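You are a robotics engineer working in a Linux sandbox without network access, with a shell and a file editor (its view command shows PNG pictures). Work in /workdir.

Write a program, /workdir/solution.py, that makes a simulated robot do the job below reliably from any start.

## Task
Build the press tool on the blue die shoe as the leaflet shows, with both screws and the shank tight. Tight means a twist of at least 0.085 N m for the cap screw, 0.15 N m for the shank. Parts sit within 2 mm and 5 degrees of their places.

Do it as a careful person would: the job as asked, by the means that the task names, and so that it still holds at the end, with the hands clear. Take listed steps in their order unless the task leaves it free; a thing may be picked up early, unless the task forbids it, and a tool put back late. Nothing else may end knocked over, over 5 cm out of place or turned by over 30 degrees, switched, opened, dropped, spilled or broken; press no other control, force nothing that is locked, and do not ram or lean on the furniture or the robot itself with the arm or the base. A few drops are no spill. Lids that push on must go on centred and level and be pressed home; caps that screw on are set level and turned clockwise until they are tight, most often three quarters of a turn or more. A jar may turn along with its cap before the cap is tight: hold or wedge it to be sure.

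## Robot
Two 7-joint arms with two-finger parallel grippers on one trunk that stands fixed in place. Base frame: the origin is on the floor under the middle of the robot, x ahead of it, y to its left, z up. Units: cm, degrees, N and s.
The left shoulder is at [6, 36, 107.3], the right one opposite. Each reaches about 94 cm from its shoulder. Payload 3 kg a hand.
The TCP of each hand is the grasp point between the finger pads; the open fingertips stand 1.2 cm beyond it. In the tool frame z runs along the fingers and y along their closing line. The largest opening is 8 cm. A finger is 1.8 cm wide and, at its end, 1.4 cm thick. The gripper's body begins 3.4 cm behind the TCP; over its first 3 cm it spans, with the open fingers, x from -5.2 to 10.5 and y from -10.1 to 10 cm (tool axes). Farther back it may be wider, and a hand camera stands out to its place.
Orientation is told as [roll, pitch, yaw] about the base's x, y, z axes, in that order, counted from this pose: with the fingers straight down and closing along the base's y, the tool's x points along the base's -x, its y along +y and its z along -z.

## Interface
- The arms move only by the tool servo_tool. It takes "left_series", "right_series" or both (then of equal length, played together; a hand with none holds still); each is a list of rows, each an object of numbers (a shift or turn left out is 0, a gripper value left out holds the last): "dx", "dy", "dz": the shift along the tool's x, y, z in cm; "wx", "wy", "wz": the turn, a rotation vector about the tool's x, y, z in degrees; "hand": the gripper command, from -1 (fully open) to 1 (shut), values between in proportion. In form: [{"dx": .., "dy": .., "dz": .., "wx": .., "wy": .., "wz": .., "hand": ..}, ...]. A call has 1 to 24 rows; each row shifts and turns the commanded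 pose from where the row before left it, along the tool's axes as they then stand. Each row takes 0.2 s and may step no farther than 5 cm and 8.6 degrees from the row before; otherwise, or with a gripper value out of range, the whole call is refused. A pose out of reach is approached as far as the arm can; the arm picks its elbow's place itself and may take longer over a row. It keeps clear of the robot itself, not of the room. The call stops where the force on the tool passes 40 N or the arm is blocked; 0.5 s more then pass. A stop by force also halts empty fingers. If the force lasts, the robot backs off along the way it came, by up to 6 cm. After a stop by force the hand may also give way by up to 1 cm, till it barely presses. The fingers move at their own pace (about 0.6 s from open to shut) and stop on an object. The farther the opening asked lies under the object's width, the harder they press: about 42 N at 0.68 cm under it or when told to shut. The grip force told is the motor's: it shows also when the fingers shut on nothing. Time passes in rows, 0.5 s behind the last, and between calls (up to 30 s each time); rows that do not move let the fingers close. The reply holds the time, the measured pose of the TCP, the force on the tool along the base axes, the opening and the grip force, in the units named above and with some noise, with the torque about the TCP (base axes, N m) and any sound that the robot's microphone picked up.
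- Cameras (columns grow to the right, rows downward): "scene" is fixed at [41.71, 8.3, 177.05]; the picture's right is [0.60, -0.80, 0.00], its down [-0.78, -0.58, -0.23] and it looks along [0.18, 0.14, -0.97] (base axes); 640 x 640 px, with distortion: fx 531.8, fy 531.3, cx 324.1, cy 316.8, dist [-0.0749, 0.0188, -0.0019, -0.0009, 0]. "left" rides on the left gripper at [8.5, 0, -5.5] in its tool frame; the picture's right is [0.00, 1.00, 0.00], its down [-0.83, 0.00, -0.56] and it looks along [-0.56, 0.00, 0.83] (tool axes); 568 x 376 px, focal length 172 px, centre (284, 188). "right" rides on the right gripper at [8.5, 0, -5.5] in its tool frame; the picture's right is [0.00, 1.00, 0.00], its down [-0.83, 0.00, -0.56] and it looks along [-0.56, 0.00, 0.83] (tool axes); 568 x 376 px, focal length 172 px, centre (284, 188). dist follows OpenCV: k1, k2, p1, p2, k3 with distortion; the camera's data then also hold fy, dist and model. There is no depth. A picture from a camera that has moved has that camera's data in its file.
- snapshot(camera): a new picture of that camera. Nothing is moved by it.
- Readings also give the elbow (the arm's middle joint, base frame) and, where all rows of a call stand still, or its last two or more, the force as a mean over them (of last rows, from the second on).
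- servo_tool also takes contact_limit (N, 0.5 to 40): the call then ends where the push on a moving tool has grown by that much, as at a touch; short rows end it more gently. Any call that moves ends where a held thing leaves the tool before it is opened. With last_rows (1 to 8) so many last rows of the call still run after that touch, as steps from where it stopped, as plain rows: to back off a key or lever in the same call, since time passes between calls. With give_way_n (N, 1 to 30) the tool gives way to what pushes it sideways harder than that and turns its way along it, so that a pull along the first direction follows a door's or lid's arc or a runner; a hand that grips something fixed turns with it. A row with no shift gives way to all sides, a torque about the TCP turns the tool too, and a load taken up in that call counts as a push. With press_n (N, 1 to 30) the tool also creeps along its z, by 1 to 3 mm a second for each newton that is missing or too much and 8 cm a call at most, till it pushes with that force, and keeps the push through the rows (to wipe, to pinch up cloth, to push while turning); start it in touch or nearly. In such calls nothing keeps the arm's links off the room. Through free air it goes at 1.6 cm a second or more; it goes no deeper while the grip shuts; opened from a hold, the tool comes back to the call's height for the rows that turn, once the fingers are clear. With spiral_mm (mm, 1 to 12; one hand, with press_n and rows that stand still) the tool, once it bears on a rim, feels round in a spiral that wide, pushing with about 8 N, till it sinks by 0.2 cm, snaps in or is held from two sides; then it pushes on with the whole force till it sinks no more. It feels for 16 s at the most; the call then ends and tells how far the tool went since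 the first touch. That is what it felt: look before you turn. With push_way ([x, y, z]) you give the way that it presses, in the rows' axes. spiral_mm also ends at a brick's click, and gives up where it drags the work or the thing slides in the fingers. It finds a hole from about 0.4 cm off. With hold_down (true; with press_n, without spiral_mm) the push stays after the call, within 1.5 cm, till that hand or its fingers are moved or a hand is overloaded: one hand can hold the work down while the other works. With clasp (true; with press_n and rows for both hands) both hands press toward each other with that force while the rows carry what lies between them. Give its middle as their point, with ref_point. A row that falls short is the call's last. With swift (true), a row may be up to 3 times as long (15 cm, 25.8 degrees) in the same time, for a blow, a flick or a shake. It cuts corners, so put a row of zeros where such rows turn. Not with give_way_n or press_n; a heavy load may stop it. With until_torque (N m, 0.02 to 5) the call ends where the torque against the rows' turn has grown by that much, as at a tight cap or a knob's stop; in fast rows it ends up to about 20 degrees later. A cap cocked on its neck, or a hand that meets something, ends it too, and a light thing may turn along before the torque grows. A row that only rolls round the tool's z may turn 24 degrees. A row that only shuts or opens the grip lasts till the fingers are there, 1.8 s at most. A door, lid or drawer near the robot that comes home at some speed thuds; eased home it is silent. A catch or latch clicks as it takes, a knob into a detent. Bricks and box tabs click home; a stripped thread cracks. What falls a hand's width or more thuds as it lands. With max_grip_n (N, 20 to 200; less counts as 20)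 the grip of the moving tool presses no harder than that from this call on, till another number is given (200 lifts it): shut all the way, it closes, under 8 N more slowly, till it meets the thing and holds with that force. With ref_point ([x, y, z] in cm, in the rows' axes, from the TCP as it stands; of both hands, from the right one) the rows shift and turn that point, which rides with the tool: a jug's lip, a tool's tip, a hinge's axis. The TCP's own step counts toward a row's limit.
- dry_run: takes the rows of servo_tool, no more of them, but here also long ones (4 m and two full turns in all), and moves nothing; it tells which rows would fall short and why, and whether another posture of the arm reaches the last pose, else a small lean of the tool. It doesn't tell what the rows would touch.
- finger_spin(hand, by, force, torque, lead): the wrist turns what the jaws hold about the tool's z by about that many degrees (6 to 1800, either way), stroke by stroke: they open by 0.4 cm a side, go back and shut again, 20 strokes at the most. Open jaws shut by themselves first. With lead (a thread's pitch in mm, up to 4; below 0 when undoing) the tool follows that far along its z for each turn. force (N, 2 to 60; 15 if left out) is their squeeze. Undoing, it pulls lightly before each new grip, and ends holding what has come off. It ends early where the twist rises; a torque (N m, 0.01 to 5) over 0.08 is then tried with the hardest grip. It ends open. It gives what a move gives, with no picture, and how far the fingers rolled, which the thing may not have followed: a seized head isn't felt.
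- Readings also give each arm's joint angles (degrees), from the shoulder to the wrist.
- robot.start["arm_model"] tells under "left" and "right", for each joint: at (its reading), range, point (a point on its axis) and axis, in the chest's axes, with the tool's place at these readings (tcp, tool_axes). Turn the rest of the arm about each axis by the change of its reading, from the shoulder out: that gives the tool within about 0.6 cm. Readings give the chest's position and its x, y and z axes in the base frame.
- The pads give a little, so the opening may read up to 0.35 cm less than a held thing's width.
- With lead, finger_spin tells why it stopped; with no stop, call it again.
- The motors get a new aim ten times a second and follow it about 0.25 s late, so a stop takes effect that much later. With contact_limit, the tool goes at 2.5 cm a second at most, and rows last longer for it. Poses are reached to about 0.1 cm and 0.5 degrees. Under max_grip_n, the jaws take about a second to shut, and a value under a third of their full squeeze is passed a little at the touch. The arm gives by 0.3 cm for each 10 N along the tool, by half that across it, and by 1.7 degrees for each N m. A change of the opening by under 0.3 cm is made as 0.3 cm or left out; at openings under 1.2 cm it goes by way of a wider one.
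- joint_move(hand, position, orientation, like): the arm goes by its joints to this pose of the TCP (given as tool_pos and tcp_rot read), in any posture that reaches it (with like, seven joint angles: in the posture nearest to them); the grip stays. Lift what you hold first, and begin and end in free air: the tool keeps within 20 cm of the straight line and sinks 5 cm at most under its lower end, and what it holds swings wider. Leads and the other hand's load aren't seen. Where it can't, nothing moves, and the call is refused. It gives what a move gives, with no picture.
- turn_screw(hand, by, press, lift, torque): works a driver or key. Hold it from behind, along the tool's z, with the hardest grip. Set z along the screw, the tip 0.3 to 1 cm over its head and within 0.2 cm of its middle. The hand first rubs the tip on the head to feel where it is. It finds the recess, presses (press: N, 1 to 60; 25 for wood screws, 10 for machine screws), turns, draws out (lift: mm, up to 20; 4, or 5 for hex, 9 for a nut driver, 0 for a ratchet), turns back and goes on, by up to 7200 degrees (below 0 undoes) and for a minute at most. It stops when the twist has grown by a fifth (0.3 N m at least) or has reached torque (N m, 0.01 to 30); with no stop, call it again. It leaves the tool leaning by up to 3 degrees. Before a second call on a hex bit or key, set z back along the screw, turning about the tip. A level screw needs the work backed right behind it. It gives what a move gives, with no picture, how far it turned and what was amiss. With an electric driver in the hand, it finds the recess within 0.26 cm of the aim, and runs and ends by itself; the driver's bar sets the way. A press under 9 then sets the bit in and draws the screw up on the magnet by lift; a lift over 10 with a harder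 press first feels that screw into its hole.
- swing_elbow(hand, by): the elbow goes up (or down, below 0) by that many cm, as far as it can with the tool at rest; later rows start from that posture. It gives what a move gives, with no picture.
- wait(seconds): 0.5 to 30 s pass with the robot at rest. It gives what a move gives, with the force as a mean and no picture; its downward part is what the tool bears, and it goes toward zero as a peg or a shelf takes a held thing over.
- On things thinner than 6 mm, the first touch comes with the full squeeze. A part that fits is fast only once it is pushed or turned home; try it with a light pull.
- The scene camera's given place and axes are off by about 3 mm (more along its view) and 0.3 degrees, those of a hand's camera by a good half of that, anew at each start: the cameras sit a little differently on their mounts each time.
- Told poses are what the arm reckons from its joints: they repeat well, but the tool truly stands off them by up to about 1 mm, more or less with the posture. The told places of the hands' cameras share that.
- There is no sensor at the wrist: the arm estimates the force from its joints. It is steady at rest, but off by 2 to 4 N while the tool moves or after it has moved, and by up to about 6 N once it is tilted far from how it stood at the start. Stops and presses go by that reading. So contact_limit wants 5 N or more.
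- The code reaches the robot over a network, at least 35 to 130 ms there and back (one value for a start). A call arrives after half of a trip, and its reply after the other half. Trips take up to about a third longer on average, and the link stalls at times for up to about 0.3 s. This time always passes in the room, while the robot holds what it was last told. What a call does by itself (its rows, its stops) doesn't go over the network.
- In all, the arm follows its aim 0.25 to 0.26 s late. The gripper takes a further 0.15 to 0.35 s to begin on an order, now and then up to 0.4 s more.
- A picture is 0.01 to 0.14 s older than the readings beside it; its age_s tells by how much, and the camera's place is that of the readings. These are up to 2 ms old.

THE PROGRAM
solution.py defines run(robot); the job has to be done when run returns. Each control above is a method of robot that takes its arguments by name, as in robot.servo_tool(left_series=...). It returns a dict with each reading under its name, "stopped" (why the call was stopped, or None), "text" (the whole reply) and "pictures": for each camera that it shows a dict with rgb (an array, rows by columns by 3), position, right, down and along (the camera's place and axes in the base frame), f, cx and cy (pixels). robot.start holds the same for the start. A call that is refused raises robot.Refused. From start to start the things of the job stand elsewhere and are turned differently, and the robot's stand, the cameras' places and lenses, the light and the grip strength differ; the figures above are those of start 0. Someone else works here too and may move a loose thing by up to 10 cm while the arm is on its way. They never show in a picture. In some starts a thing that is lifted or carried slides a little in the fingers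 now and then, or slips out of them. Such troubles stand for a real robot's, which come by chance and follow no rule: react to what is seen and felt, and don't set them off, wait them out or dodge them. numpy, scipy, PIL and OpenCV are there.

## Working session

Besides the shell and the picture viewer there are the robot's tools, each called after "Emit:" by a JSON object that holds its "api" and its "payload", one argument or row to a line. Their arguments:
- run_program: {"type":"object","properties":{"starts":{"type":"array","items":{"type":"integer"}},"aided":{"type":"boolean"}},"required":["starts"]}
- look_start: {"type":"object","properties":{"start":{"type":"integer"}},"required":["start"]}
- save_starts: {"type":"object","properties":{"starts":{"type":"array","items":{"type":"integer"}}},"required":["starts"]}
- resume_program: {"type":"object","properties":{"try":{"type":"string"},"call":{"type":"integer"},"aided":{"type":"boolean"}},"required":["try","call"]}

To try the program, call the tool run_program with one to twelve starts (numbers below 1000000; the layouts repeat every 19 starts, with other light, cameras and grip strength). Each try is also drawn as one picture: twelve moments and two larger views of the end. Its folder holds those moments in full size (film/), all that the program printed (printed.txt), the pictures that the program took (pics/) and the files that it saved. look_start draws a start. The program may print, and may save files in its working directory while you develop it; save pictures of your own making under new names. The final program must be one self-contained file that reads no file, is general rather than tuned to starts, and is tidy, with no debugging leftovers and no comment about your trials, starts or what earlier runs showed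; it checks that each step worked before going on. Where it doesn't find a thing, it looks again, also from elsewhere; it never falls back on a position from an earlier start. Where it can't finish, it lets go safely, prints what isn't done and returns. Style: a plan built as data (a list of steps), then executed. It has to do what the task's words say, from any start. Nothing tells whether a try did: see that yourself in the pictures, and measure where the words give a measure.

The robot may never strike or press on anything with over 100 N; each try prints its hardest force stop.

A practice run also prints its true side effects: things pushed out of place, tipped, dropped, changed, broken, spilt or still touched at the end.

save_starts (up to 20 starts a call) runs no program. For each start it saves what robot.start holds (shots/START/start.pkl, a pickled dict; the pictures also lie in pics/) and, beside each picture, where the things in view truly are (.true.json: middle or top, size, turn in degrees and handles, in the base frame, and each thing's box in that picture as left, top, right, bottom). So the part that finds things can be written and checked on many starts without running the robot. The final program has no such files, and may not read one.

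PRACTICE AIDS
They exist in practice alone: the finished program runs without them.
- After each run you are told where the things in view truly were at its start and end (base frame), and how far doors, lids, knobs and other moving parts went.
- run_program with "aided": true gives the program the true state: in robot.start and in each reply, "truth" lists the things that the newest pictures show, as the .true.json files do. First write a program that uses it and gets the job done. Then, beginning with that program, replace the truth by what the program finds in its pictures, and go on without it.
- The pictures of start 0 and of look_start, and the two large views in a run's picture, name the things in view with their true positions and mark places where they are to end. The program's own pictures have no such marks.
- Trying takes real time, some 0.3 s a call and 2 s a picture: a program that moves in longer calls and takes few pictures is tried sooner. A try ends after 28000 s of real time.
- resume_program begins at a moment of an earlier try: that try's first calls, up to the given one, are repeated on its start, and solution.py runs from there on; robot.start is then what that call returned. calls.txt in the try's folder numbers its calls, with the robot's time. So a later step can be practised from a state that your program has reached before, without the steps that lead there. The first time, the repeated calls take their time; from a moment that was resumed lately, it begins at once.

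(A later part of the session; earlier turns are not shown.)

```bash
cd /workdir && cat src/f_handling.py src/g_screws.py src/h_plan.py dev/wrap.py dev/lg.sh dev/build.sh
```

```text
# ---------------------------------------------------------------------------------- handling parts

@dataclass(frozen=True)
class Seat:
    """A part's place in the press tool."""
    kind: Kind
    x: float         # along the shoe
    guide: Kind      # the part that shows where it goes in
    entry: float     # how far over its place it begins to go in

    def on(self, kind):
        """Its pose in the frame of the shoe, or of a plate under it."""
        return upright(self.x, 0, LEVEL[self.kind] - LEVEL[kind])

    def __str__(self):
        return f"the {'' if not self.x else 'left ' if self.x < 0 else 'right '}{self.kind.name}"


# Height of each part's foot over the shoe's foot, once it is put in.
LEVEL = {SHOE: 0.0, PILLAR: 0.5, BUSH: 1.5, STRIPPER: 3.7, SPRING: 4.5, PUNCH_PLATE: 7.5, PUNCH: 4.0,
         BRIDGE: 8.7, SCREW: 8.65, SHANK: 10.05}


class Fitter(Bench):
    """Takes parts and puts them into their places."""

    def __init__(self, robot):
        super().__init__(robot)
        self.load = None

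    def others(self, thing):
        return [other for other in self.things if other is not thing
                and np.linalg.norm(other.pose.pos - thing.pose.pos) < 25]

    def find_all(self):
        wanted = {PILLAR: 2, BUSH: 2, SPRING: 2, STRIPPER: 1, PUNCH_PLATE: 1, BRIDGE: 1, DRIVER: 1}
        for aside in (0, 6, -6):
            self.survey(aside)
            if self.shoe and all(len(self.loose(kind) + self.built(kind)) == n for kind, n in wanted.items()):
                return
        if not self.shoe:
            raise Trouble("the die shoe is not to be seen")

    def calibrate(self):
        for hand in self.hands[::-1]:
            self.make_room(hand)
            views = []
            for yaw, height, opening in ((0, 14.5, WIDEST), (-100 * hand.sign, 12, 4.5), (0, 10, 1.5)):
                over = Pose(self.shoe.pose.out(height * UP), tool_axes(yaw))
                self.travel(hand, hand.within_reach(over, 2), opening=opening)
                views.append(hand.look())
            self.shoe.pose = hand.calibrate(views, self.shoe.pose)

    def sight(self, views, thing, spread, lift=0.05, near=None):
        """The pose of an upright thing as the views show it, or None if it is not there."""
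        kind, others, near = thing.kind, self.others(thing), near or thing.pose
        swing = int(2 + 3 * spread) if kind.box else 0
        start = search(views[-1], kind, near, spread, range(-swing, swing + 1), others)
        pose, support = refine(views, kind, near, (spread, spread, lift, 0, 0, swing), start, others)
        return pose if support > 0.4 else None

    def sight_leaning(self, views, thing, socket, depth, spread):
        """The pose of a rod that may lean in its hole, or None; socket is its pose when upright."""
        others, pivot = self.others(thing), Pose(socket.out(depth / 2 * UP))
        shift = search(views[-1], thing.kind, socket, spread, others=others).pos - socket.pos
        lean = turn(np.degrees(np.cross(UP, shift)) / (0.75 * thing.kind.height - depth / 2))
        start = Pose(pivot.pos, lean) @ pivot.inverse() @ socket
        pose, support = refine(views, thing.kind, socket, (0.02, 0.02, 0.03, 2, 2, 0), start, others, pivot)
        return pose if support > 0.4 else None

    def sight_loose(self, views, thing, spread):
        """Brings a loose thing's pose up to date, with that of what it stands in."""
        if thing.kind is DRIVER:
            stand = self.loose(STAND)[0]
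            self.sight_loose(views, stand, spread)
            pose = self.sight_leaning(views, thing, stand.pose @ DRIVER_IN_STAND, 3.5, 0.6)
        elif thing.holder:
            self.sight_loose(views, thing.holder, spread)
            pose = self.sight(views, thing, 0.12, lift=0.02)
        else:
            pose = self.sight(views, thing, spread, lift=0.1 if thing.kind.box else 0.04)
        if not pose:
            raise Trouble(f"the {thing.kind.name} is no longer where it was")
        for other in self.things:
            if other.holder is thing:
                other.pose = pose @ thing.pose.inverse() @ other.pose
        thing.pose = pose

    def take(self, grasp):
        """Looks at a thing twice on the way down, grips it and lifts it."""
        hand, thing, kind = grasp.hand, grasp.thing, grasp.thing.kind
        self.make_room(hand)
        clear = kind.height - kind.grip + 2.0
        self.travel(hand, (thing.pose @ grasp.hold).shifted((clear + 6) * UP), opening=kind.width + TAKING_GAP)
        views = [hand.look()]
        self.sight_loose(views, thing, 1.0)
        hand.move((thing.pose @ grasp.hold).shifted(clear * UP))
        views.append(hand.look())
        self.sight_loose(views[1:], thing, 0.25)
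        tool, axis = thing.pose @ grasp.hold, thing.pose.axes[:, 2]
        if hand.feel(tool.shifted((clear - 0.3) * axis), tool, limit=8, step=0.5) and hand.pose.pos[2] > tool.pos[2] + 0.25:
            raise Trouble(f"the fingers met something over the {kind.name}")
        hand.fingers(0)
        grasp.hold = self.between_pads(kind, hand.pose.inverse() @ thing.pose).inverse()
        self.load, thing.holder = grasp, None
        self.check_grip()
        if hand.feel(hand.aim.shifted((4.0 if kind is DRIVER else 2.5) * axis), limit=18, step=0.5):
            self.check_grip()
            raise Trouble(f"the {kind.name} does not come free")

    @staticmethod
    def between_pads(kind, held):
        """A part's pose in the tool frame once the pads have centred it."""
        if kind.box:
            righting = np.cross(held.axes[:, 1] * np.sign(held.axes[1, 1]), [0, 1, 0])
        else:
            righting = np.cross(held.axes[:, 2], unit(held.axes[:, 2] * [1, 0, 1]))
        return Pose(held.pos * [1, 0, 1], turn(np.degrees(righting)) @ held.axes)

    def check_grip(self):
        hand, thing = self.load.hand, self.load.thing
        thing.pose = hand.pose @ self.load.hold.inverse()
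        if abs(hand.opening + 0.1 - thing.kind.width) > 0.3:
            raise Trouble(f"the {thing.kind.name} is not in the fingers")

    def check_load(self, view):
        """Sees whether the load has slid in the fingers."""
        self.check_grip()
        thing, tool = self.load.thing, view.tool
        kind, others = thing.kind, self.others(thing)
        slack = (0.1, 0.04, 0.1, 0.5, 1, 0.5) if kind.box else (0.02, 0.03, 0.05, 0.2, 0.2, 0)
        pose, support = refine([view], kind, thing.pose, slack, None, others, tool)
        if support > 0.5:
            self.load.hold, thing.pose = pose.inverse() @ tool, pose

    def tool_for(self, goal, stance):
        """The tool pose nearest to stance that holds the load at goal."""
        now = stance @ self.load.hold.inverse()
        change = turn(np.degrees(np.cross(now.axes[:, 2], goal.axes[:, 2])))
        if self.load.thing.kind.box:
            change = turn([0, 0, wrap(goal.yaw - now.yaw, 180)]) @ change
        return Pose(goal.pos, change @ now.axes) @ self.load.hold

    def bring(self, stance, entry, aim):
        """Carries the load to just over where it goes in; aim(views) tells that pose. Gives the tool's pose for it."""
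        hand, thing = self.load.hand, self.load.thing
        aside = stance.axes[:, 1] * np.sign(stance.into(hand.shoulder)[1]) * (4.5 if thing.kind.box else 0)
        rise = 9.0 if thing.kind is BUSH and entry else entry + 3.0
        self.travel(hand, stance.shifted(rise * UP + aside), hang=max(thing.kind.grip, 1.2), load=thing)
        views = []
        for height in (1.5, 0.35):
            views.append(hand.look())
            self.check_load(views[-1])
            goals = aim(views[-1:]) if len(views) == 1 or not thing.kind.box else goals
            tools = [self.tool_for(goal, stance) for goal in goals]
            over = tools[0].shifted((entry + height) * UP)
            hand.move(Pose(np.r_[over.pos[:2], hand.aim.pos[2]], over.axes), over, step=1.5,
                      point=self.load.hold.inverse().pos)
        return tools

    def lower(self, tool, end, entry):
        """Lowers the load by feel till it sits, with the tool at that pose."""
        hand, kind = self.load.hand, self.load.thing.kind
        hand.feel(tool.shifted((entry + 0.3) * UP), tool.shifted(max(entry - 0.6, 0) * UP), end.shifted(-0.45 * UP))
        stuck = 0
        for _ in range(8):
            self.check_grip()
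            short = hand.pose.pos[2] - end.pos[2]
            if short < 0.3:
                return
            if stuck == 1:
                hand.follow([hand.aim] * 4, press_n=10, spiral_mm=3, push_way=(-UP @ hand.aim.axes).tolist())
                hand.aim = hand.pose
            elif stuck < 3:
                hand.feel(hand.aim.shifted(-(short + 0.45) * UP), limit=9, step=0.2)
            stuck = 0 if hand.pose.pos[2] - end.pos[2] < short - 0.1 else stuck + 1
        hand.back_off((entry - short + 1) * UP)
        raise Trouble(f"the {kind.name} does not go in")

    def let_go(self):
        hand, thing = self.load.hand, self.load.thing
        self.check_grip()
        hand.fingers(thing.kind.width + LEAVING_GAP)
        self.load = None
        hand.back_off(3.5 * UP)

    def sight_built(self, views, kind):
        """The pose of the shoe, or of a plate on it, as this hand sees it from here."""
        pose = self.sight(views, self.built(kind)[0], 0.45, lift=0.1)
        if not pose:
            raise Trouble(f"the {kind.name} is not to be made out")
        return pose

    def aim_at(self, seat, views):
        """The poses at which a part goes into its seat and comes to rest there."""
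        if seat.guide is not PILLAR:
            return [self.sight_built(views, seat.guide) @ seat.on(seat.guide)] * 2
        shoe = self.sight_built(views, SHOE)
        tops = []
        for pillar in self.built(PILLAR):
            x = PILLAR_X * np.sign(shoe.into(pillar.pose.pos)[0])
            if seat.x in (0, x):
                socket = shoe @ upright(x, 0, LEVEL[PILLAR])
                pose = self.sight_leaning(views, pillar, socket, 1.9, 0.15) or socket
                tops.append((x, 0.7 * socket.into(pose.out(PILLAR.height * UP))[:2]))
        swing = sum(np.degrees(shift[1] / (2 * x)) for x, shift in tops)
        place = shoe @ seat.on(SHOE)
        return place @ upright(*np.mean([shift for _, shift in tops], 0), 0, swing), place

    def fit(self, seat):
        kind, place = seat.kind, self.shoe.pose @ seat.on(SHOE)
        if not self.load:
            grasps = [grasp for thing in self.loose(kind) if (grasp := self.plan_grasp(thing, place))]
            if not grasps:
                raise Trouble(f"no {kind.name} is to be found within reach")
            self.take(min(grasps, key=lambda grasp: grasp.cost))
        hand, thing = self.load.hand, self.load.thing
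        stance = self.best_stance(hand, thing, place, self.load.hold, LEAVING_GAP)[1]
        first, last = self.bring(stance, seat.entry, lambda views: self.aim_at(seat, views))
        self.lower(first, last, seat.entry)
        if kind.box:
            hand.settle(last)
        self.let_go()
        thing.pose, thing.built = place, True
        aside = last.axes[:, 1] * np.sign(last.into(hand.shoulder)[1]) * (3 if kind is BUSH else 0)
        hand.move(hand.aim.shifted(4.5 * UP), hand.aim.shifted(4.5 * UP + aside))
        views = [hand.look()]
        guide = SHOE if seat.guide is PILLAR else seat.guide
        self.sight(views, thing, 0.3, lift=0.05, near=self.sight_built(views, guide) @ seat.on(guide))

    def gather(self, kind):
        """Brings the parts that stand too far out to where a hand takes them with ease."""
        place = self.shoe.pose.shifted(SHOE.height * UP)
        for thing in self.loose(kind):
            if self.plan_grasp(thing, place, leans=(0, 8, -8)):
                continue
            points = self.obstacles([thing])
            spots = [upright(x, self.shoe.pose.pos[1] + y, TABLE) for x in range(48, 72, 3) for y in range(-18, 19, 3)]
            spots.sort(key=lambda spot: 0.1 * np.linalg.norm(spot.pos - place.pos)
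                       - min(np.linalg.norm((points - spot.pos)[:, :2], axis=1).min(), 9))
            for spot in spots[:6]:
                if grasp := self.plan_grasp(thing, spot):
                    self.take(grasp)
                    stance = self.best_stance(grasp.hand, thing, spot, grasp.hold, LEAVING_GAP)[1]
                    self.lower(*self.bring(stance, 0, lambda views: [spot] * 2), 0)
                    self.let_go()
                    thing.pose = spot
                    break

# ------------------------------------------------------------------------------------- screwing

STROKE = 280.0
SCREW_TRAVEL, SOCKET_DEPTH = 0.65, 0.4


class Builder(Fitter):
    """Adds what turns: the screws, the shank and the hex driver."""

    def at_seat(self, seat):
        place = self.shoe.pose @ seat.on(SHOE)
        return min(self.built(seat.kind), key=lambda thing: np.linalg.norm(thing.pose.pos - place.pos))

    def upright_hand(self, point):
        """A hand that reaches the point with its fingers straight down, the nearer one if both do."""
        tool = Pose(point, FINGERS_DOWN)
        return max(self.hands, key=lambda hand: (min(hand.spare_reach(tool), 2.5), -np.linalg.norm(hand.aim.pos - point)))

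    def run_down(self, seat, strokes):
        """Turns a screw or the shank down onto the bridge with the fingers."""
        kind, bridge = seat.kind, self.built(BRIDGE)[0]
        grip = [seat.x, 0, BRIDGE.height + (1.5 if kind is SCREW else 2.2)]
        hand = self.upright_hand(bridge.pose.out(grip))
        self.make_room(hand)
        axes = tool_axes(hand.easy_yaw(bridge.pose.out(grip)) + STROKE / 2)
        self.travel(hand, Pose(bridge.pose.out(grip) + 4 * UP, axes), opening=kind.width + 1.0)
        start = Pose(self.sight_built([hand.look()], BRIDGE).out(grip), axes)
        hand.feel(start.shifted(3.5 * UP), start, limit=8, step=0.5)
        for _ in range(strokes):
            hand.follow([hand.aim] + hand.roll(hand.aim.shifted(-0.15 * UP), STROKE), 0)
            hand.follow([hand.aim] + hand.roll(hand.aim.shifted(0.15 * UP), -STROKE), kind.width + 1.0)
        hand.back_off(4 * UP)
        probe(hand, kind)
        self.at_seat(seat).pose = bridge.pose @ upright(seat.x, 0, BRIDGE.height - kind.drums[-1][0])

    def socket(self, seat, bridge=None):
        """The driver's pose when it sits in a screw's head."""
        return (bridge or self.built(BRIDGE)[0].pose) @ upright(seat.x, 0, BRIDGE.height + 0.6 - SOCKET_DEPTH)

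    def swing_range(self, pose):
        """The yaws, clockwise, through which the load can be turned at that pose without a break."""
        hand, thing = self.load.hand, self.load.thing
        points = self.obstacles([thing])
        tools = sorted((pose @ upright(0, 0, 0, yaw) @ self.load.hold for yaw in range(0, 360, 6)), key=hand.yaw_of, reverse=True)
        runs = [[]]
        for tool in tools:
            if np.isfinite(self.stance_cost(hand, tool, thing.kind.width, points)):
                runs[-1].append(tool)
            else:
                runs.append([])
        return max(runs, key=len)

    def tighten(self, seat):
        if not self.load:
            sockets = [self.socket(Seat(SCREW, x, BRIDGE, 0)) for x in (-SCREW_X, SCREW_X)]
            grasp = self.loose(DRIVER) and self.plan_grasp(self.loose(DRIVER)[0], *sockets)
            if not grasp:
                raise Trouble("no hex driver is to be found within reach")
            self.take(grasp)
        hand = self.load.hand

        def aim(views):
            return [self.socket(seat, self.sight_built(views, BRIDGE))]

        tools = self.swing_range(self.socket(seat))
        spare = max(len(tools) - 30, 0) // 2
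        tools = tools[spare:]
        tool, = self.bring(tools[0], SOCKET_DEPTH, aim)
        probe(hand, DRIVER)
        hand.feel(tool.shifted(0.7 * UP), tool.shifted(-0.5 * UP), limit=6, step=0.2)
        hand.follow([Pose(np.r_[hand.aim.pos[:2], tool.pos[2] - 0.1], hand.aim.axes)])
        pivot = Pose((hand.aim @ self.load.hold.inverse()).pos)
        for _ in range(min(len(tools) - 1, 30)):
            hand.follow([pivot @ upright(0, 0, 0, -6) @ pivot.inverse() @ hand.aim])
            if hand.read("ft_torque")[2] > 0.42:
                break
        probe(hand, SCREW)
        hand.follow([pivot @ upright(0, 0, 0, 6) @ pivot.inverse() @ hand.aim])
        hand.back_off(2 * UP)

    def return_driver(self):
        stand = self.loose(STAND)[0]

        def aim(views):
            self.sight_loose(views, stand, 0.5)
            return [stand.pose @ DRIVER_IN_STAND] * 2

        depth = STAND.height - DRIVER_IN_STAND.pos[2]
        self.lower(*self.bring(stand.pose @ DRIVER_IN_STAND @ self.load.hold, depth, aim), depth)
        self.let_go()

    def clear_hands(self):
        for hand in self.hands:
            self.make_room(hand)


# ------------------------------------------------------------------------------------- the plan

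def both(kind, x, guide, entry):
    return [Seat(kind, side * x, guide, entry) for side in (-1, 1)]


STACK = [*both(PILLAR, PILLAR_X, SHOE, 1.9), *both(BUSH, PUNCH_X, SHOE, 0.9), Seat(STRIPPER, 0, PILLAR, 5.8),
         *both(SPRING, PILLAR_X, PILLAR, 5.0), Seat(PUNCH_PLATE, 0, PILLAR, 2.0),
         *both(PUNCH, PUNCH_X, PUNCH_PLATE, 4.7), Seat(BRIDGE, 0, PUNCH_PLATE, 0.9)]
SCREWS = both(SCREW, SCREW_X, BRIDGE, 1.85)
TOP = Seat(SHANK, 0, BRIDGE, 0.45)

PLAN = [
    ("find the parts", Builder.find_all),
    ("measure the cameras", Builder.calibrate),
    *[(f"fetch each far {kind.name}", Builder.gather, kind) for kind in (BUSH, SPRING)],
    *[(f"put in {seat}", Builder.fit, seat) for seat in STACK + SCREWS],
    *[(f"run down {seat}", Builder.run_down, seat, 9) for seat in SCREWS],
    *[(f"tighten {seat}", Builder.tighten, seat) for seat in SCREWS],
    ("put the hex driver back", Builder.return_driver),
    (f"put in {TOP}", Builder.fit, TOP),
    (f"tighten {TOP}", Builder.run_down, TOP, 6),
    ("take the hands away", Builder.clear_hands),
]


def run(robot):
    builder = Builder(robot)
    for number, (name, action, *details) in enumerate(PLAN):
        for _ in range(3):
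            try:
                step(builder, name)
                action(builder, *details)
                break
            except Trouble as trouble:
                print(f"{name}: {trouble}")
                if builder.load:
                    return
                builder.find_all()
        else:
            return

# ===== development wrapper =====
import pickle as _pk, traceback as _tb, sys as _sys, builtins as _bi
np.set_printoptions(precision=2, suppress=True, linewidth=200)
_LOG = []; _FITS = []; _STEPS = []; _STATE = {'n': 0, 't': 0, 'truth': [], 'views': {}, 'b': None}
def log(*a): _LOG.append('%d t%.0f ' % (_STATE['n'], _STATE['t']) + ' '.join(str(x) for x in a))
def print(*a): log('PRINT', *a); _bi.print(_STATE['n'], *a)
def ps(p): return '%s yaw %.1f tilt %s' % (p.pos, p.yaw, np.round(np.degrees(p.axes[:2, 2]), 1))
def step(b, name):
    _STATE['b'] = b; log('STEP', name)
    _STEPS.append(dict(name=name, n=_STATE['n'], things=[(t.kind.name, t.pose.pos, t.pose.axes, t.built) for t in b.things], leaflets=[(p.pos, p.axes) for p in b.leaflets], mounts=[h.mount for h in b.hands]))
def probe(hand, kind):
    v = hand.look(); log('probe', [(t['name'][-6:], t['centre'], t['yaw'], t['tilt']) for t in v.truth if t['name'] in (kind.name, 'clamp bridge') or (kind is DRIVER and t['name'] == 'cap screw')])
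class _Spy:
    def __init__(s, r): s._r = r; s.start = r.start; s.Refused = r.Refused
    def __getattr__(s, name):
        def f(**k):
            _STATE['n'] += 1
            o = getattr(s._r, name)(**k)
            _STATE['t'] = o.get('time_s', _STATE['t'])
            if name == 'snapshot':
                _STATE['truth'] = o.get('truth', [])
                for p in o['pictures'].values(): p['n'] = _STATE['n']
            elif 'time_s' in o:
                h = k.get('hand') or ('left' if 'left_series' in k else 'right')
                extra = [l.split(';')[0].replace('the force on the tool changed by as much as was asked', 'touch') for l in o['text'].split('\n') if l.split(':')[0] not in s.start and 'joints allow' not in l and 'stops so far' not in l and 'mean force' not in l]
                who = '<'.join([fr.name for fr in _tb.extract_stack()[-5:-1][::-1] if fr.name not in ('follow', 'f', 'run', '<module>')][:2])
                log('   ', who, h[0], *['%s=%s' % (a[:7], b) for a, b in k.items() if 'series' not in a and a not in ('hand', 'push_way')], o[h + '_tool_pos'], o[h + '_tcp_rot'], 'F', o[h + '_contact_force'], 'Tz', o[h + '_ft_torque'][2], 'w', o[h + '_grip_width'], o[h + '_finger_force'], 'ey %.0f' % o[h + '_elbow'][1], '!!' if extra else '', *extra)
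            return o
        return f
_vi = View.__init__
def _vinit(s, picture, *a, **k):
    _vi(s, picture, *a, **k); s.n = picture.get('n', 0); s.truth = _STATE['truth']; _keep(s)
View.__init__ = _vinit
def _keep(v):
    _STATE['views'][v.n] = dict(png=cv2.imencode('.png', v.rgb.astype(np.uint8))[1], free=cv2.imencode('.png', v.free)[1], cam=(v.camera.pos, v.camera.axes), told=(v.told.pos, v.told.axes),
        tool=v.tool and (v.tool.pos, v.tool.axes), focal=v.focal, centre=v.centre, dist=v.dist, opening=v.opening, truth=v.truth)
_refine = refine
def refine(views, kind, pose, slack, *a, **k):
    p, s = _refine(views, kind, pose, slack, *a, **k)
    who = _sys._getframe(1).f_code.co_name; k = {**dict(zip(('start', 'others', 'frame'), a)), **k}
    if who != 'find_boxes':
        who = who + '<' + _sys._getframe(2).f_code.co_name
        _FITS.append(dict(n=[v.n for v in views], kind=kind.name, who=who, prior=(pose.pos, pose.axes), pose=(p.pos, p.axes), s=s, slack=slack, others=[(t.kind.name, t.pose.pos, t.pose.axes) for t in k.get('others', ())]))
        mid = p.out([0, 0, kind.height / 2])
        t = [t for t in views[-1].truth if t['name'].endswith(kind.name)]
        t = min(t, key=lambda t: np.linalg.norm(mid - t['centre'])) if t else None
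        log('fit', who, kind.name, [v.n for v in views], ps(p), 'moved', p.pos - pose.pos, 'sup %.2f' % s, 'TRUE err %s y%s t%s' % (mid - t['centre'], t['yaw'], t['tilt']) if t else '')
    return p, s
_take = Fitter.take
def _take2(s, g):
    t = g.thing.pose @ g.hold; log('PLAN', g.thing.kind.name, g.hand.side, 'cost %.1f' % g.cost, t.pos, 'yaw %.0f lean %.0f' % (g.hand.yaw_of(t), np.degrees(np.arcsin(-t.axes[2, 0])))); return _take(s, g)
Fitter.take = _take2
def _wrapped(body):
    def run(robot):
        try: body(_Spy(robot))
        except Exception: print(_tb.format_exc()[-700:])
        open('log.txt', 'w').write('\n'.join(_LOG) + '\n')
        _pk.dump(dict(fits=_FITS, views=_STATE['views'], steps=_STEPS), open('log.pkl', 'wb'))
    return run
_run = run
run = _wrapped(_run)
#!/bin/bash
# lg.sh run from to [grep pattern] : log lines by my call number
awk -v a=$2 -v b=$3 '$1>=a&&$1<=b' /workdir/runs/$1/log.txt | grep -E "${4:-.}" | sed -E 's/ tilt \[-?0\. +-?0\.\]//; s/, /,/g; s/ +/ /g; s/ ey -?[0-9]+//; s/ t[0-9]+ / /; s/stopped in row ([0-9]+) \([a-z ]+\)/r\1/' | cut -c1-${W:-230}
#!/bin/bash
# build.sh [extra dev files...]
cd /workdir; cat src/[a-z]_*.py > dev/sol.py; cat dev/sol.py "$@" > solution.py; python3 -m py_compile solution.py
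```

```bash
cd /workdir && echo "== 4"; dev/lg.sh 019_start4 36 50; echo "== 9"; dev/lg.sh 019_start9 24 30; echo "== 8"; dev/lg.sh 019_start8 96 102; echo "== 10"; dev/lg.sh 019_start10 24 34;  echo "== 14"; dev/lg.sh 019_start14 24 34
```

```text
== 4
36 feel<lower l contact=7.0 [66.01,-7.05,81.89] [0.0,0.3,-89.8] F [1.6,0.5,-0.5] Tz 0.18 w 1.36 21.1 !! r11: touch
37 fingers<let_go l [66.0,-7.06,81.89] [0.0,0.3,-89.8] F [1.3,0.1,-0.4] Tz 0.2 w 2.07 0.0 
38 back_off<let_go l [66.01,-7.12,85.42] [0.0,0.3,-89.8] F [1.2,-1.0,-0.8] Tz 0.0 w 2.07 0.0 
39 move<fit l [65.97,-7.09,89.88] [0.0,0.3,-89.8] F [1.3,-0.3,-0.4] Tz 0.05 w 2.07 0.1 
40 fit sight<sight_built die shoe [40] [ 65.94 -13. 73.92] yaw -90.0 moved [-0.03 0.02 -0.01] sup 0.99 
40 fit sight<fit guide pillar [40] [65.97 -6.84 74.43] yaw -90.0 moved [ 0.04 -0.04 0. ] sup 0.77 TRUE err [-0.03 -0.04 -0.07] y-122.0 t0
40 STEP put in the right guide pillar
40 PLAN guide pillar right cost 0.0 [52.08 22.43 82.21] yaw 110 lean -0
41 move<travel l [58.15,33.13,104.96] [0.0,0.1,-0.1] F [0.7,-0.4,-1.6] Tz 0.17 w 2.07 0.0 
42 move<travel r [52.52,16.5,105.04] [0.0,0.1,100.8] F [-0.4,1.7,0.0] Tz 0.15 w 2.89 0.1 !! right hand out of reach,approached as far as the arm can: row 19 (row 19: the arm would meet the other arm
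43 move<travel r [52.52,16.48,102.88] [-0.1,0.0,100.7] F [-0.6,1.2,0.1] Tz 0.25 w 2.89 0.1 
43 PRINT put in the right guide pillar: the right arm did not get there: it fell short
44 move<travel r [70.07,-22.0,102.93] [0.1,0.2,0.1] F [-1.8,-0.2,0.5] Tz -0.06 w 8.0 0.1 
46 move<travel r [53.96,-22.02,102.98] [0.1,0.2,0.1] F [0.9,-1.3,0.5] Tz 0.04 w 8.0 0.0 
48 move<travel l [70.15,25.88,102.91] [0.1,0.1,-0.2] F [0.0,-0.9,-1.4] Tz 0.04 w 8.0 0.0 
50 move<travel l [54.0,26.04,102.95] [0.0,0.1,-0.2] F [1.2,-1.0,-0.4] Tz -0.05 w 8.0 0.0 
== 9
24 move<travel l [57.96,33.08,104.95] [-0.1,-0.1,0.0] F [-1.1,-0.9,0.1] Tz 0.23 w 1.5 0.0 
25 move<travel r [49.87,15.93,104.95] [0.0,0.1,121.8] F [1.2,-1.9,0.9] Tz 0.12 w 2.89 0.0 !! right hand out of reach,approached as far as the arm can: row 19 (row 19: the arm would meet the other arm
26 move<travel r [49.88,15.93,103.82] [0.0,0.1,121.7] F [0.5,0.6,2.4] Tz 0.12 w 2.89 0.2 
26 PRINT put in the left guide pillar: the right arm did not get there: it fell short
27 move<travel r [70.06,-22.02,103.02] [0.1,0.0,0.3] F [0.0,0.5,1.2] Tz 0.09 w 7.96 0.1 
29 move<travel r [54.03,-21.96,103.01] [0.1,0.0,0.3] F [0.8,0.4,3.2] Tz -0.1 w 7.96 0.0 
== 8
96 move<fit r [58.01,0.63,86.0] [-0.4,0.3,89.6] F [-0.2,1.7,-2.1] Tz 0.09 w 2.69 0.0 
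97 fit sight<sight_built die shoe [97] [61.05 2.12 73.93] yaw -89.7 moved [0.05 0.12 0.01] sup 0.99 
97 fit sight<fit die bush [97] [61.06 0.64 75.43] yaw -89.7 moved [ 0. 0.02 -0. ] sup 0.78 TRUE err [ 0.06 0.14 -0.07] y-162.0 t0
97 STEP put in the stripper plate
97 PLAN stripper plate left cost 5.4 [ 51.95 -25.71 76.22] yaw -101 lean 8
98 move<travel r [57.98,-38.05,104.97] [0.1,-0.1,-0.2] F [-1.9,-0.3,-2.3] Tz 0.11 w 2.69 0.1 
99 move<travel l [52.02,-22.98,105.02] [0.0,-7.5,-97.8] F [0.6,1.4,0.6] Tz 0.25 w 5.5 0.1 !! left hand out of reach,approached as far as the arm can: row 20 (row 20: the arm would meet the other arm
100 move<travel l [52.05,-22.91,98.08] [0.1,-7.5,-97.7] F [1.0,0.4,1.8] Tz 0.04 w 5.5 0.1 
100 PRINT put in the stripper plate: the left arm did not get there: it fell short
101 move<travel l [69.9,26.03,102.94] [-0.1,-0.2,0.0] F [1.2,-0.1,-0.5] Tz -0.07 w 8.0 0.1 
== 10
24 move<travel l [58.0,38.03,104.99] [-0.2,0.0,-0.3] F [0.4,-0.2,0.9] Tz -0.23 w 1.51 0.1 
25 move<travel r [87.19,-14.79,84.54] [-0.2,-19.8,30.0] F [1.3,-2.6,0.5] Tz 0.11 w 3.5 0.1 
26 fit sight<sight_loose die bush [26] [ 87.09 -14.64 73.99] yaw 0.0 moved [-0.02 0.07 -0.01] sup 0.84 TRUE err [-0.01 0.16 -0.01] y-84.0 t0
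27 move<take r [87.16,-14.69,78.39] [0.1,-20.2,29.9] F [-0.3,-2.8,1.2] Tz 0.14 w 3.5 0.1 
28 fit sight<sight_loose die bush [28] [ 87.11 -14.63 73.99] yaw 0.0 moved [ 0.03 0.01 -0. ] sup 0.94 TRUE err [ 0.01 0.17 -0.01] y-84.0 t0
29 feel<take r contact=8 [87.12,-14.63,76.66] [0.1,-20.1,30.0] F [0.5,-3.1,0.6] Tz 0.2 w 3.5 0.0 
30 fingers<take r [87.11,-14.64,76.63] [0.1,-20.1,30.0] F [0.9,-1.6,0.3] Tz 0.12 w 1.9 23.7 
31 feel<take r contact=18 [87.12,-14.67,79.17] [0.1,-20.1,30.0] F [0.1,-2.0,-1.0] Tz -0.1 w 0.0 18.7 !! r5: the held thing left the tool
31 PRINT fetch each far die bush: the die bush is not in the fingers
== 14
24 move<travel l [83.74,1.76,84.47] [-0.1,26.3,-153.7] F [0.3,-0.8,-0.5] Tz 0.09 w 3.5 0.0 
25 move<travel l [86.18,0.01,84.49] [0.1,33.9,160.2] F [0.0,-1.0,-0.1] Tz 0.0 w 3.5 0.2 
26 fit sight<sight_loose die bush [26] [86.06 -0.04 74. ] yaw 0.0 moved [-0.11 -0.05 -0. ] sup 0.92 TRUE err [ 0.16 -0.04 -0. ] y-60.0 t0
27 move<take l [86.07,-0.05,78.45] [0.1,33.9,160.2] F [-1.1,-0.5,0.3] Tz 0.18 w 3.5 0.0 
28 fit sight<sight_loose die bush [28] [86.03 -0.06 74. ] yaw 0.0 moved [-0.03 -0.02 -0. ] sup 0.80 TRUE err [ 0.13 -0.06 -0. ] y-60.0 t0
29 feel<take l contact=8 [86.03,-0.1,76.76] [0.1,33.9,160.2] F [-1.9,-1.3,0.4] Tz 0.14 w 3.5 0.1 
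30 fingers<take l [85.94,-0.06,76.66] [0.1,33.9,160.2] F [0.1,-2.1,-0.4] Tz 0.16 w 1.9 23.0 
31 feel<take l contact=18 [86.03,-0.04,79.16] [0.1,33.9,160.2] F [-0.9,-2.6,-1.3] Tz 0.09 w 1.9 22.7 
32 move<travel l [80.17,2.52,80.45] [-0.1,34.1,-169.6] F [0.6,-2.0,-0.2] Tz -0.23 w 0.0 18.0 !! r6: the held thing left the tool
32 PRINT fetch each far die bush: the left arm did not get there: r6: the held thing left the tool; the commanded pose is now the measured one
```

```bash
cd /workdir && ls runs/019_start10 runs/019_start10/* | head -50; cat dev/show.py dev/mini.py dev/ed.py; head -c 1500 runs/019_start10/calls.txt
```

```text
runs/019_start10/calls.txt
runs/019_start10/film.png
runs/019_start10/log.pkl
runs/019_start10/log.txt
runs/019_start10/printed.txt
runs/019_start10/solution.py

runs/019_start10:
calls.txt
film
film.png
log.pkl
log.txt
pics
printed.txt
solution.py

runs/019_start10/film:
00_0s.png
01_6s.png
02_9s.png
03_17s.png
04_26s.png
05_36s.png
06_36s.png
07_45s.png
08_50s.png
09_56s.png
10_62s.png
11_62s.png

runs/019_start10/pics:
000_left.json
000_left.png
000_right.json
000_right.png
000_scene.json
000_scene.png
002_left.json
002_left.png
004_left.json
004_left.png
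007_right.json
007_right.png
009_right.json
009_right.png
010_scene.json
010_scene.png
014_right.json
014_right.png
# show.py run out cols scale crop(l,t,r,b or -) [raw] n n n ...   : logged views with fits drawn
import sys, pickle, cv2, numpy as np
sys.path.insert(0,'/workdir/dev'); import sol
from sol import *
KINDS={k.name:k for k in vars(sol).values() if isinstance(k,Kind)}
def load(run): return pickle.load(open(f'/workdir/runs/{run}/log.pkl','rb'))
def things(L): return [Thing(KINDS[e[0]],Pose(e[1],e[2]),*e[3:]) for e in L]
def view(d,n):
    e=d['views'][n]; rgb=cv2.imdecode(e['png'],1); ax=e['told'][1]
    v=View(dict(rgb=rgb,position=e['told'][0],right=ax[:,0],down=ax[:,1],along=ax[:,2],f=e['focal'][0],fy=e['focal'][1],cx=e['centre'][0]+.5,cy=e['centre'][1]+.5,dist=e['dist']))
    v.camera=Pose(*e['cam']); v.free=cv2.imdecode(e['free'],0); v.tool=e['tool'] and Pose(*e['tool']); v.opening=e['opening']; v.truth=e['truth']; v.n=n
    return v
if __name__=='__main__':
    run,out,cols,sc,crop=sys.argv[1:6]; ns=sys.argv[6:]; raw=ns[0]=='raw'; ns=ns[raw:]; cols=int(cols); sc=float(sc)
    D={}; ims=[]
    for n in ns:
        r,n=(n.split(':') if ':' in n else (run,n)); n=int(n); d=D.setdefault(r,None) or load(r); D[r]=d
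        v=view(d,n); l,t,rr,b=(0,0,v.rgb.shape[1],v.rgb.shape[0]) if crop=='-' else map(int,crop.split(','))
        im=cv2.resize(v.rgb[t:b,l:rr].astype(np.uint8),None,fx=sc,fy=sc,interpolation=cv2.INTER_CUBIC)
        for f in d['fits']:
            if n==f['n'][-1] and not raw and f['kind'] in KINDS:
                p,_=seen_outline(v,KINDS[f['kind']],Pose(*f['pose']),things(f.get('others',[])))
                if len(p):
                  for q,s in zip(v.project(p),v.shows(p)):
                    cv2.circle(im,tuple(np.round(((q+.5-[l,t])*sc-.5)*16).astype(int).tolist()),16,(255,0,255) if s else (0,200,255),-1,cv2.LINE_AA,4)
        cv2.putText(im,f'{r[-8:]} {n}',(3,14),0,.5,(255,255,0)); ims.append(im)
    h=max(i.shape[0] for i in ims); w=max(i.shape[1] for i in ims); M=np.zeros((h*((len(ims)+cols-1)//cols),w*cols,3),np.uint8)
    for j,im in enumerate(ims): M[j//cols*h:j//cols*h+im.shape[0],j%cols*w:j%cols*w+im.shape[1]]=im
    cv2.imwrite(out,M[...,::-1])
import numpy as np
class R:
    def __init__(s,robot,side='left'): s.r=robot; s.h=side
    def rep(s,tag,o):
        extra=[l for l in o['text'].split('\n') if l.split(':')[0] not in o and 'mean' not in l and 'stops so far' not in l]
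        h=s.h; print(tag,o['time_s'],o[h+'_tool_pos'],o[h+'_tcp_rot'],'F',o[h+'_contact_force'],'T',o[h+'_ft_torque'][2],'w',o[h+'_grip_width'],o[h+'_finger_force'],'stopped=',o['stopped'] and o['stopped'][:160],o.get('fingers rolled'),o.get('strokes'),extra); return o
    def go(s,rows,**k): return s.rep(('servo',len(rows),rows[0],k),s.r.servo_tool(**{s.h+'_series':rows},**k))
    def spin(s,**k): return s.rep(('spin',k),s.r.finger_spin(hand=s.h,**k))
    def truth(s,*names):
        o=s.r.snapshot(camera=s.h); print('   ',[(t['name'],t['centre'],t['yaw'],t['tilt']) for t in o.get('truth',[]) if t['name'] in names])
def sub(p,*pairs):
    p='/workdir/'+p; s=open(p).read()
    for a,b in zip(pairs[::2],pairs[1::2]):
        assert s.count(a)==1,(p,a,s.count(a))
        s=s.replace(a,b)
    open(p,'w').write(s)
def cut(p,a,b,new):
    p='/workdir/'+p; s=open(p).read(); i=s.index(a); j=s.index(b,i) if b else len(s)
    open(p,'w').write(s[:i]+new+s[j:])
1 2.2 s servo_tool
2 2.3 s snapshot
3 4.3 s servo_tool
4 4.4 s snapshot
5 6.5 s servo_tool
6 6.5 s snapshot
7 8.8 s servo_tool
8 8.8 s snapshot
9 9.0 s snapshot
10 13.4 s servo_tool
11 16.8 s servo_tool
12 16.9 s snapshot
13 21.4 s servo_tool
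14 21.4 s snapshot
15 25.9 s servo_tool
16 26.0 s snapshot
17 30.6 s servo_tool
18 35.5 s servo_tool
19 35.6 s snapshot
20 40.0 s servo_tool
21 40.1 s snapshot
22 44.8 s servo_tool
23 44.8 s snapshot
24 50.2 s servo_tool
25 55.6 s servo_tool
26 55.7 s snapshot
27 57.3 s servo_tool
28 57.4 s snapshot
29 58.8 s servo_tool
30 60.4 s servo_tool
31 62.2 s servo_tool
```

```bash
cd /workdir && echo "== 5"; dev/lg.sh 019_start5 24 48 'PLAN|PRINT|!!|fingers|check_load'; dev/lg.sh 019_start5 104 126;  echo "== 6"; dev/lg.sh 019_start6 41 64
```

```text
== 5
29 fingers<take l [88.78,13.62,76.84] [0.2,-26.9,-30.0] F [-1.4,2.0,0.6] Tz -0.05 w 2.2 27.0 
32 fit check_load<bring die spring [32] [48.03 7.1 77.06] yaw -59.9 tilt [-0.2 -0. ] moved [0.01 0.01 0.03] sup 0.71 TRUE err [ 0.02 -0.2 0.06] y47.0 t0
34 fit check_load<bring die spring [34] [48. 7.02 75.54] yaw -59.9 tilt [-0.1 0.1] moved [ 0.01 -0. -0. ] sup 0.88 TRUE err [-0.01 -0.28 0.04] y47.0 t0
37 fingers<let_go l [48.14,7.24,76.27] [0.1,-26.9,-89.9] F [0.8,1.4,-0.7] Tz -0.15 w 3.0 0.0 !! heard: thud
38 back_off<let_go l [48.07,7.26,79.79] [0.2,-26.9,-89.9] F [0.3,0.9,-1.3] Tz -0.21 w 3.0 0.0 !! heard: thud,thud,thud
38 PLAN guide pillar left cost 0.0 [65.65 29.14 82.3 ] yaw -63 lean -0
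44 fingers<take l [65.54,29.1,82.24] [0.1,0.3,-63.0] F [0.1,2.3,0.4] Tz -0.1 w 1.35 26.9 
47 fit check_load<bring guide pillar [47] [71.16 13.24 79.44] yaw -109.6 tilt [-0.1 -0.2] moved [0.05 0.01 0.01] sup 0.88 TRUE err [0.05 0.02 0.04] y-110.0 t0
104 fingers<let_go r [70.86,5.6,77.94] [-0.1,0.1,90.1] F [-0.6,-2.3,0.2] Tz -0.07 w 2.7 0.1 
105 back_off<let_go r [70.89,5.62,81.43] [-0.1,0.1,90.1] F [0.6,-1.9,-1.2] Tz 0.03 w 2.7 0.0 
106 move<fit r [67.87,5.6,85.97] [-0.1,0.1,90.1] F [0.4,-1.0,0.3] Tz -0.11 w 2.7 0.1 
107 fit sight<sight_built die shoe [107] [70.85 7.13 74.05] yaw -87.3 moved [-0.26 0.07 0.02] sup 0.94 
107 fit sight<fit die bush [107] [70.89 5.63 75.55] yaw -87.3 moved [-0.03 -0. -0. ] sup 0.81 TRUE err [-0.11 0.13 0.05] y-163.0 t0
107 STEP put in the stripper plate
107 PLAN stripper plate right cost 8.7 [ 61.08 -13.58 76.18] yaw 64 lean 8
108 move<travel r [61.06,-13.61,84.15] [-0.1,-8.1,64.0] F [1.2,-3.9,0.1] Tz 0.06 w 5.5 0.0 
109 fit sight<sight_loose stripper plate [109] [ 61.21 -13.43 75.4 ] yaw -113.3 moved [-0.02 -0.17 0.14] sup 0.74 TRUE err [-0.09 -0.03 0. ] y-116.0 t0
110 move<take r [61.07,-13.76,78.31] [0.1,-7.9,66.8] F [-1.2,-1.6,0.4] Tz -0.15 w 5.5 0.0 
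111 fit sight<sight_loose stripper plate [111] [ 61.12 -13.5 75.42] yaw -113.2 moved [-0.09 -0.06 0.02] sup 0.80 TRUE err [-0.18 -0.1 0.02] y-116.0 t0
112 feel<take r contact=8 [61.0,-13.76,76.3] [0.1,-7.9,66.8] F [-0.3,-1.1,1.8] Tz 0.0 w 5.5 0.1 
113 fingers<take r [60.99,-13.77,76.31] [0.1,-7.9,66.7] F [-0.5,-1.0,1.6] Tz 0.02 w 4.0 27.3 
114 feel<take r contact=18 [61.03,-13.8,78.83] [0.1,-7.9,66.7] F [-0.2,-0.8,-4.3] Tz -0.17 w 4.0 27.3 
115 move<travel r [66.62,6.7,87.43] [0.0,-8.1,90.0] F [0.7,-2.6,-3.5] Tz -0.13 w 4.0 27.3 
116 fit check_load<bring stripper plate [116] [66.54 7.06 86.59] yaw -87.9 tilt [-0.2 -1.3] moved [-0.08 0.05 0.04] sup 0.70 TRUE err [-0.06 -0.15 0.09] y-90.0 t0
116 fit sight<sight_built die shoe [116] [70.99 7.07 74.1 ] yaw -87.6 moved [-0.13 0.01 0.07] sup 0.92 
116 fit sight_leaning<aim_at guide pillar [116] [70.73 13.27 74.6 ] yaw -87.6 moved [0. 0. 0.] sup 0.00 TRUE err [-0.27 0.07 0.1 ] y-109.0 t0
116 fit sight_leaning<aim_at guide pillar [116] [71.24 0.89 74.6 ] yaw -87.6 tilt [-0.4 -0. ] moved [ 0. 0.01 -0. ] sup 0.77 TRUE err [0.21 0.09 0.1 ] y-120.0 t0
117 move<bring r [71.04,6.92,85.95] [0.2,-6.8,90.0] F [-0.6,-3.2,-3.9] Tz 0.0 w 4.0 27.1 
118 fit check_load<bring stripper plate [118] [70.9 7.2 85.13] yaw -87.5 tilt [0.2 0.1] moved [-0.06 0.11 0.03] sup 0.82 TRUE err [-0.1 -0.2 0.13] y-90.0 t1
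119 move<bring r [71.04,6.91,84.83] [0.2,-6.8,90.0] F [0.7,-1.7,-4.2] Tz -0.14 w 4.0 27.0 
120 feel<lower r contact=7.0 [71.11,6.91,84.41] [-0.2,-7.0,89.6] F [1.1,-0.4,-2.6] Tz -0.02 w 4.0 27.0 !! r5: touch
121 feel<lower r contact=9 [71.15,6.88,84.4] [-0.2,-7.0,89.6] F [-0.8,0.0,-2.3] Tz -0.06 w 4.0 27.3 !! r5: touch
122 lower<fit r press_n=10 spiral_=3 [70.99,6.94,84.41] [-0.2,-6.9,88.9] F [0.0,-3.5,4.9] Tz 0.05 w 4.0 27.3 !! the right tool went since the first touch: [-0.16,-0.01,0.0]
123 feel<lower r contact=9 [70.97,6.92,84.4] [-0.4,-7.0,89.5] F [-0.5,-1.9,-2.7] Tz -0.11 w 4.0 26.9 !! r5: touch
124 back_off<lower r [70.85,6.88,85.54] [-0.5,-6.9,89.5] F [-0.9,-2.2,-4.4] Tz -0.16 w 4.0 27.3 
124 PRINT put in the stripper plate: the stripper plate does not go in
== 6
41 move<travel l [49.54,24.66,92.18] [0.3,0.2,-69.0] F [-0.4,-1.7,-0.4] Tz -0.17 w 2.86 0.0 
42 fit sight<sight_loose tool block [42] [52.06 17.19 74.33] yaw -88.9 moved [-0.05 -0.01 0.1 ] sup 1.00 TRUE err [ 0.06 -0.01 0.33] y-89.0 t0
42 fit sight<sight_loose guide pillar [42] [49.52 24.73 75.13] yaw -88.9 moved [-0.01 0.09 -0. ] sup 0.94 TRUE err [0.02 0.13 0.33] y-89.0 t0
43 move<take l [49.52,24.77,86.13] [0.2,0.2,-69.0] F [-0.1,-0.7,2.2] Tz -0.15 w 2.86 0.2 
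44 fit sight<sight_loose tool block [44] [52.04 17.24 74.33] yaw -88.8 moved [-0.02 0.05 0. ] sup 1.00 TRUE err [0.04 0.04 0.33] y-89.0 t0
44 fit sight<sight_loose guide pillar [44] [49.45 24.87 75.13] yaw -88.8 moved [-0.03 0.09 -0. ] sup 0.71 TRUE err [-0.05 0.27 0.33] y-89.0 t0
45 feel<take l contact=8 [49.52,24.88,82.52] [-0.2,0.2,-69.0] F [-0.2,-0.1,1.6] Tz -0.08 w 2.86 0.1 
46 fingers<take l [49.52,24.87,82.52] [-0.3,0.2,-69.0] F [-0.4,-0.2,1.8] Tz -0.06 w 1.38 20.2 
47 feel<take l contact=18 [49.45,24.88,85.03] [-0.2,0.2,-69.0] F [0.5,-0.9,-3.1] Tz -0.14 w 1.35 19.8 
48 move<travel l [61.07,-19.23,86.83] [-0.1,0.2,-99.9] F [0.8,-0.5,-1.5] Tz -0.08 w 1.35 20.3 
49 fit check_load<bring guide pillar [49] [ 61.11 -19.21 79.41] yaw -119.7 moved [ 0.05 -0.01 -0.02] sup 0.50 TRUE err [0.11 0.29 1.81] y-113.0 t0
49 fit sight<sight_built die shoe [49] [ 61.12 -13.06 74.06] yaw -90.2 moved [ 0.03 -0.03 0.02] sup 0.98 
50 move<bring l [61.09,-19.24,85.56] [-0.1,0.2,-100.4] F [-0.5,1.0,4.6] Tz -0.13 w 1.35 20.3 
51 fit check_load<bring guide pillar [51] [ 61.11 -19.22 78.16] yaw -120.2 tilt [ 0. -0.] moved [ 0.03 -0. -0.01] sup 0.39 TRUE err [0.11 0.28 1.76] y-114.0 t1
51 fit sight<sight_built die shoe [51] [ 61.15 -13.04 74.06] yaw -90.2 moved [ 0.05 -0.02 0.02] sup 1.00 
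52 move<bring l [61.25,-19.42,85.16] [0.1,-0.3,-100.4] F [-2.3,1.4,17.8] Tz -0.01 w 1.35 19.9 
53 feel<lower l contact=7.0 [61.16,-19.42,84.69] [-0.1,0.2,-100.5] F [0.7,0.5,1.4] Tz -0.09 w 1.35 20.4 !! r3: touch
54 feel<lower l contact=9 [61.17,-19.45,84.69] [-0.2,0.1,-100.5] F [0.3,0.2,0.8] Tz 0.0 w 1.35 20.3 !! r5: touch
55 lower<fit l press_n=10 spiral_=3 [60.95,-19.44,84.56] [0.2,-0.3,-101.3] F [1.3,-3.0,5.9] Tz -0.21 w 1.35 20.3 !! the left tool went since the first touch: [-0.29,-0.02,-0.13]
56 feel<lower l contact=9 [60.95,-19.34,84.55] [-0.1,0.2,-100.2] F [0.1,-1.2,0.0] Tz -0.16 w 1.35 20.0 !! r5: touch
57 lower<fit l press_n=10 spiral_=3 [61.1,-18.99,82.59] [-0.3,0.2,-100.3] F [1.1,-0.2,1.5] Tz -0.09 w 1.35 19.8 !! the left tool went since the first touch: [0.26,0.28,-1.94] r4: it sank and bears again,or is held from two sides
58 feel<lower l contact=9 [61.12,-19.02,82.59] [-0.4,0.1,-100.3] F [0.8,-0.3,1.4] Tz -0.15 w 1.35 20.1 !! r5: touch
59 lower<fit l press_n=10 spiral_=3 [61.3,-18.92,82.44] [-1.0,0.0,-100.0] F [-3.6,0.2,1.1] Tz -0.02 w 1.38 19.8 !! the left tool went since the first touch: [0.18,0.12,-0.15] r4: it sank and bears again,or is held from two sides
60 feel<lower l contact=9 [61.29,-18.91,82.44] [-1.2,-0.1,-100.0] F [-2.8,-1.4,0.8] Tz -0.19 w 1.38 19.2 !! r4: touch
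61 lower<fit l press_n=10 spiral_=3 [61.15,-18.97,82.21] [0.0,-0.2,-98.6] F [-2.2,2.5,6.4] Tz -0.14 w 1.35 20.0 !! the left tool went since the first touch: [-0.19,-0.01,-0.24]
62 back_off<lower l [61.16,-18.93,84.19] [-0.1,-0.2,-99.6] F [-1.1,0.5,-2.6] Tz -0.27 w 1.35 19.7 
62 PRINT put in the right guide pillar: the guide pillar does not go in
```

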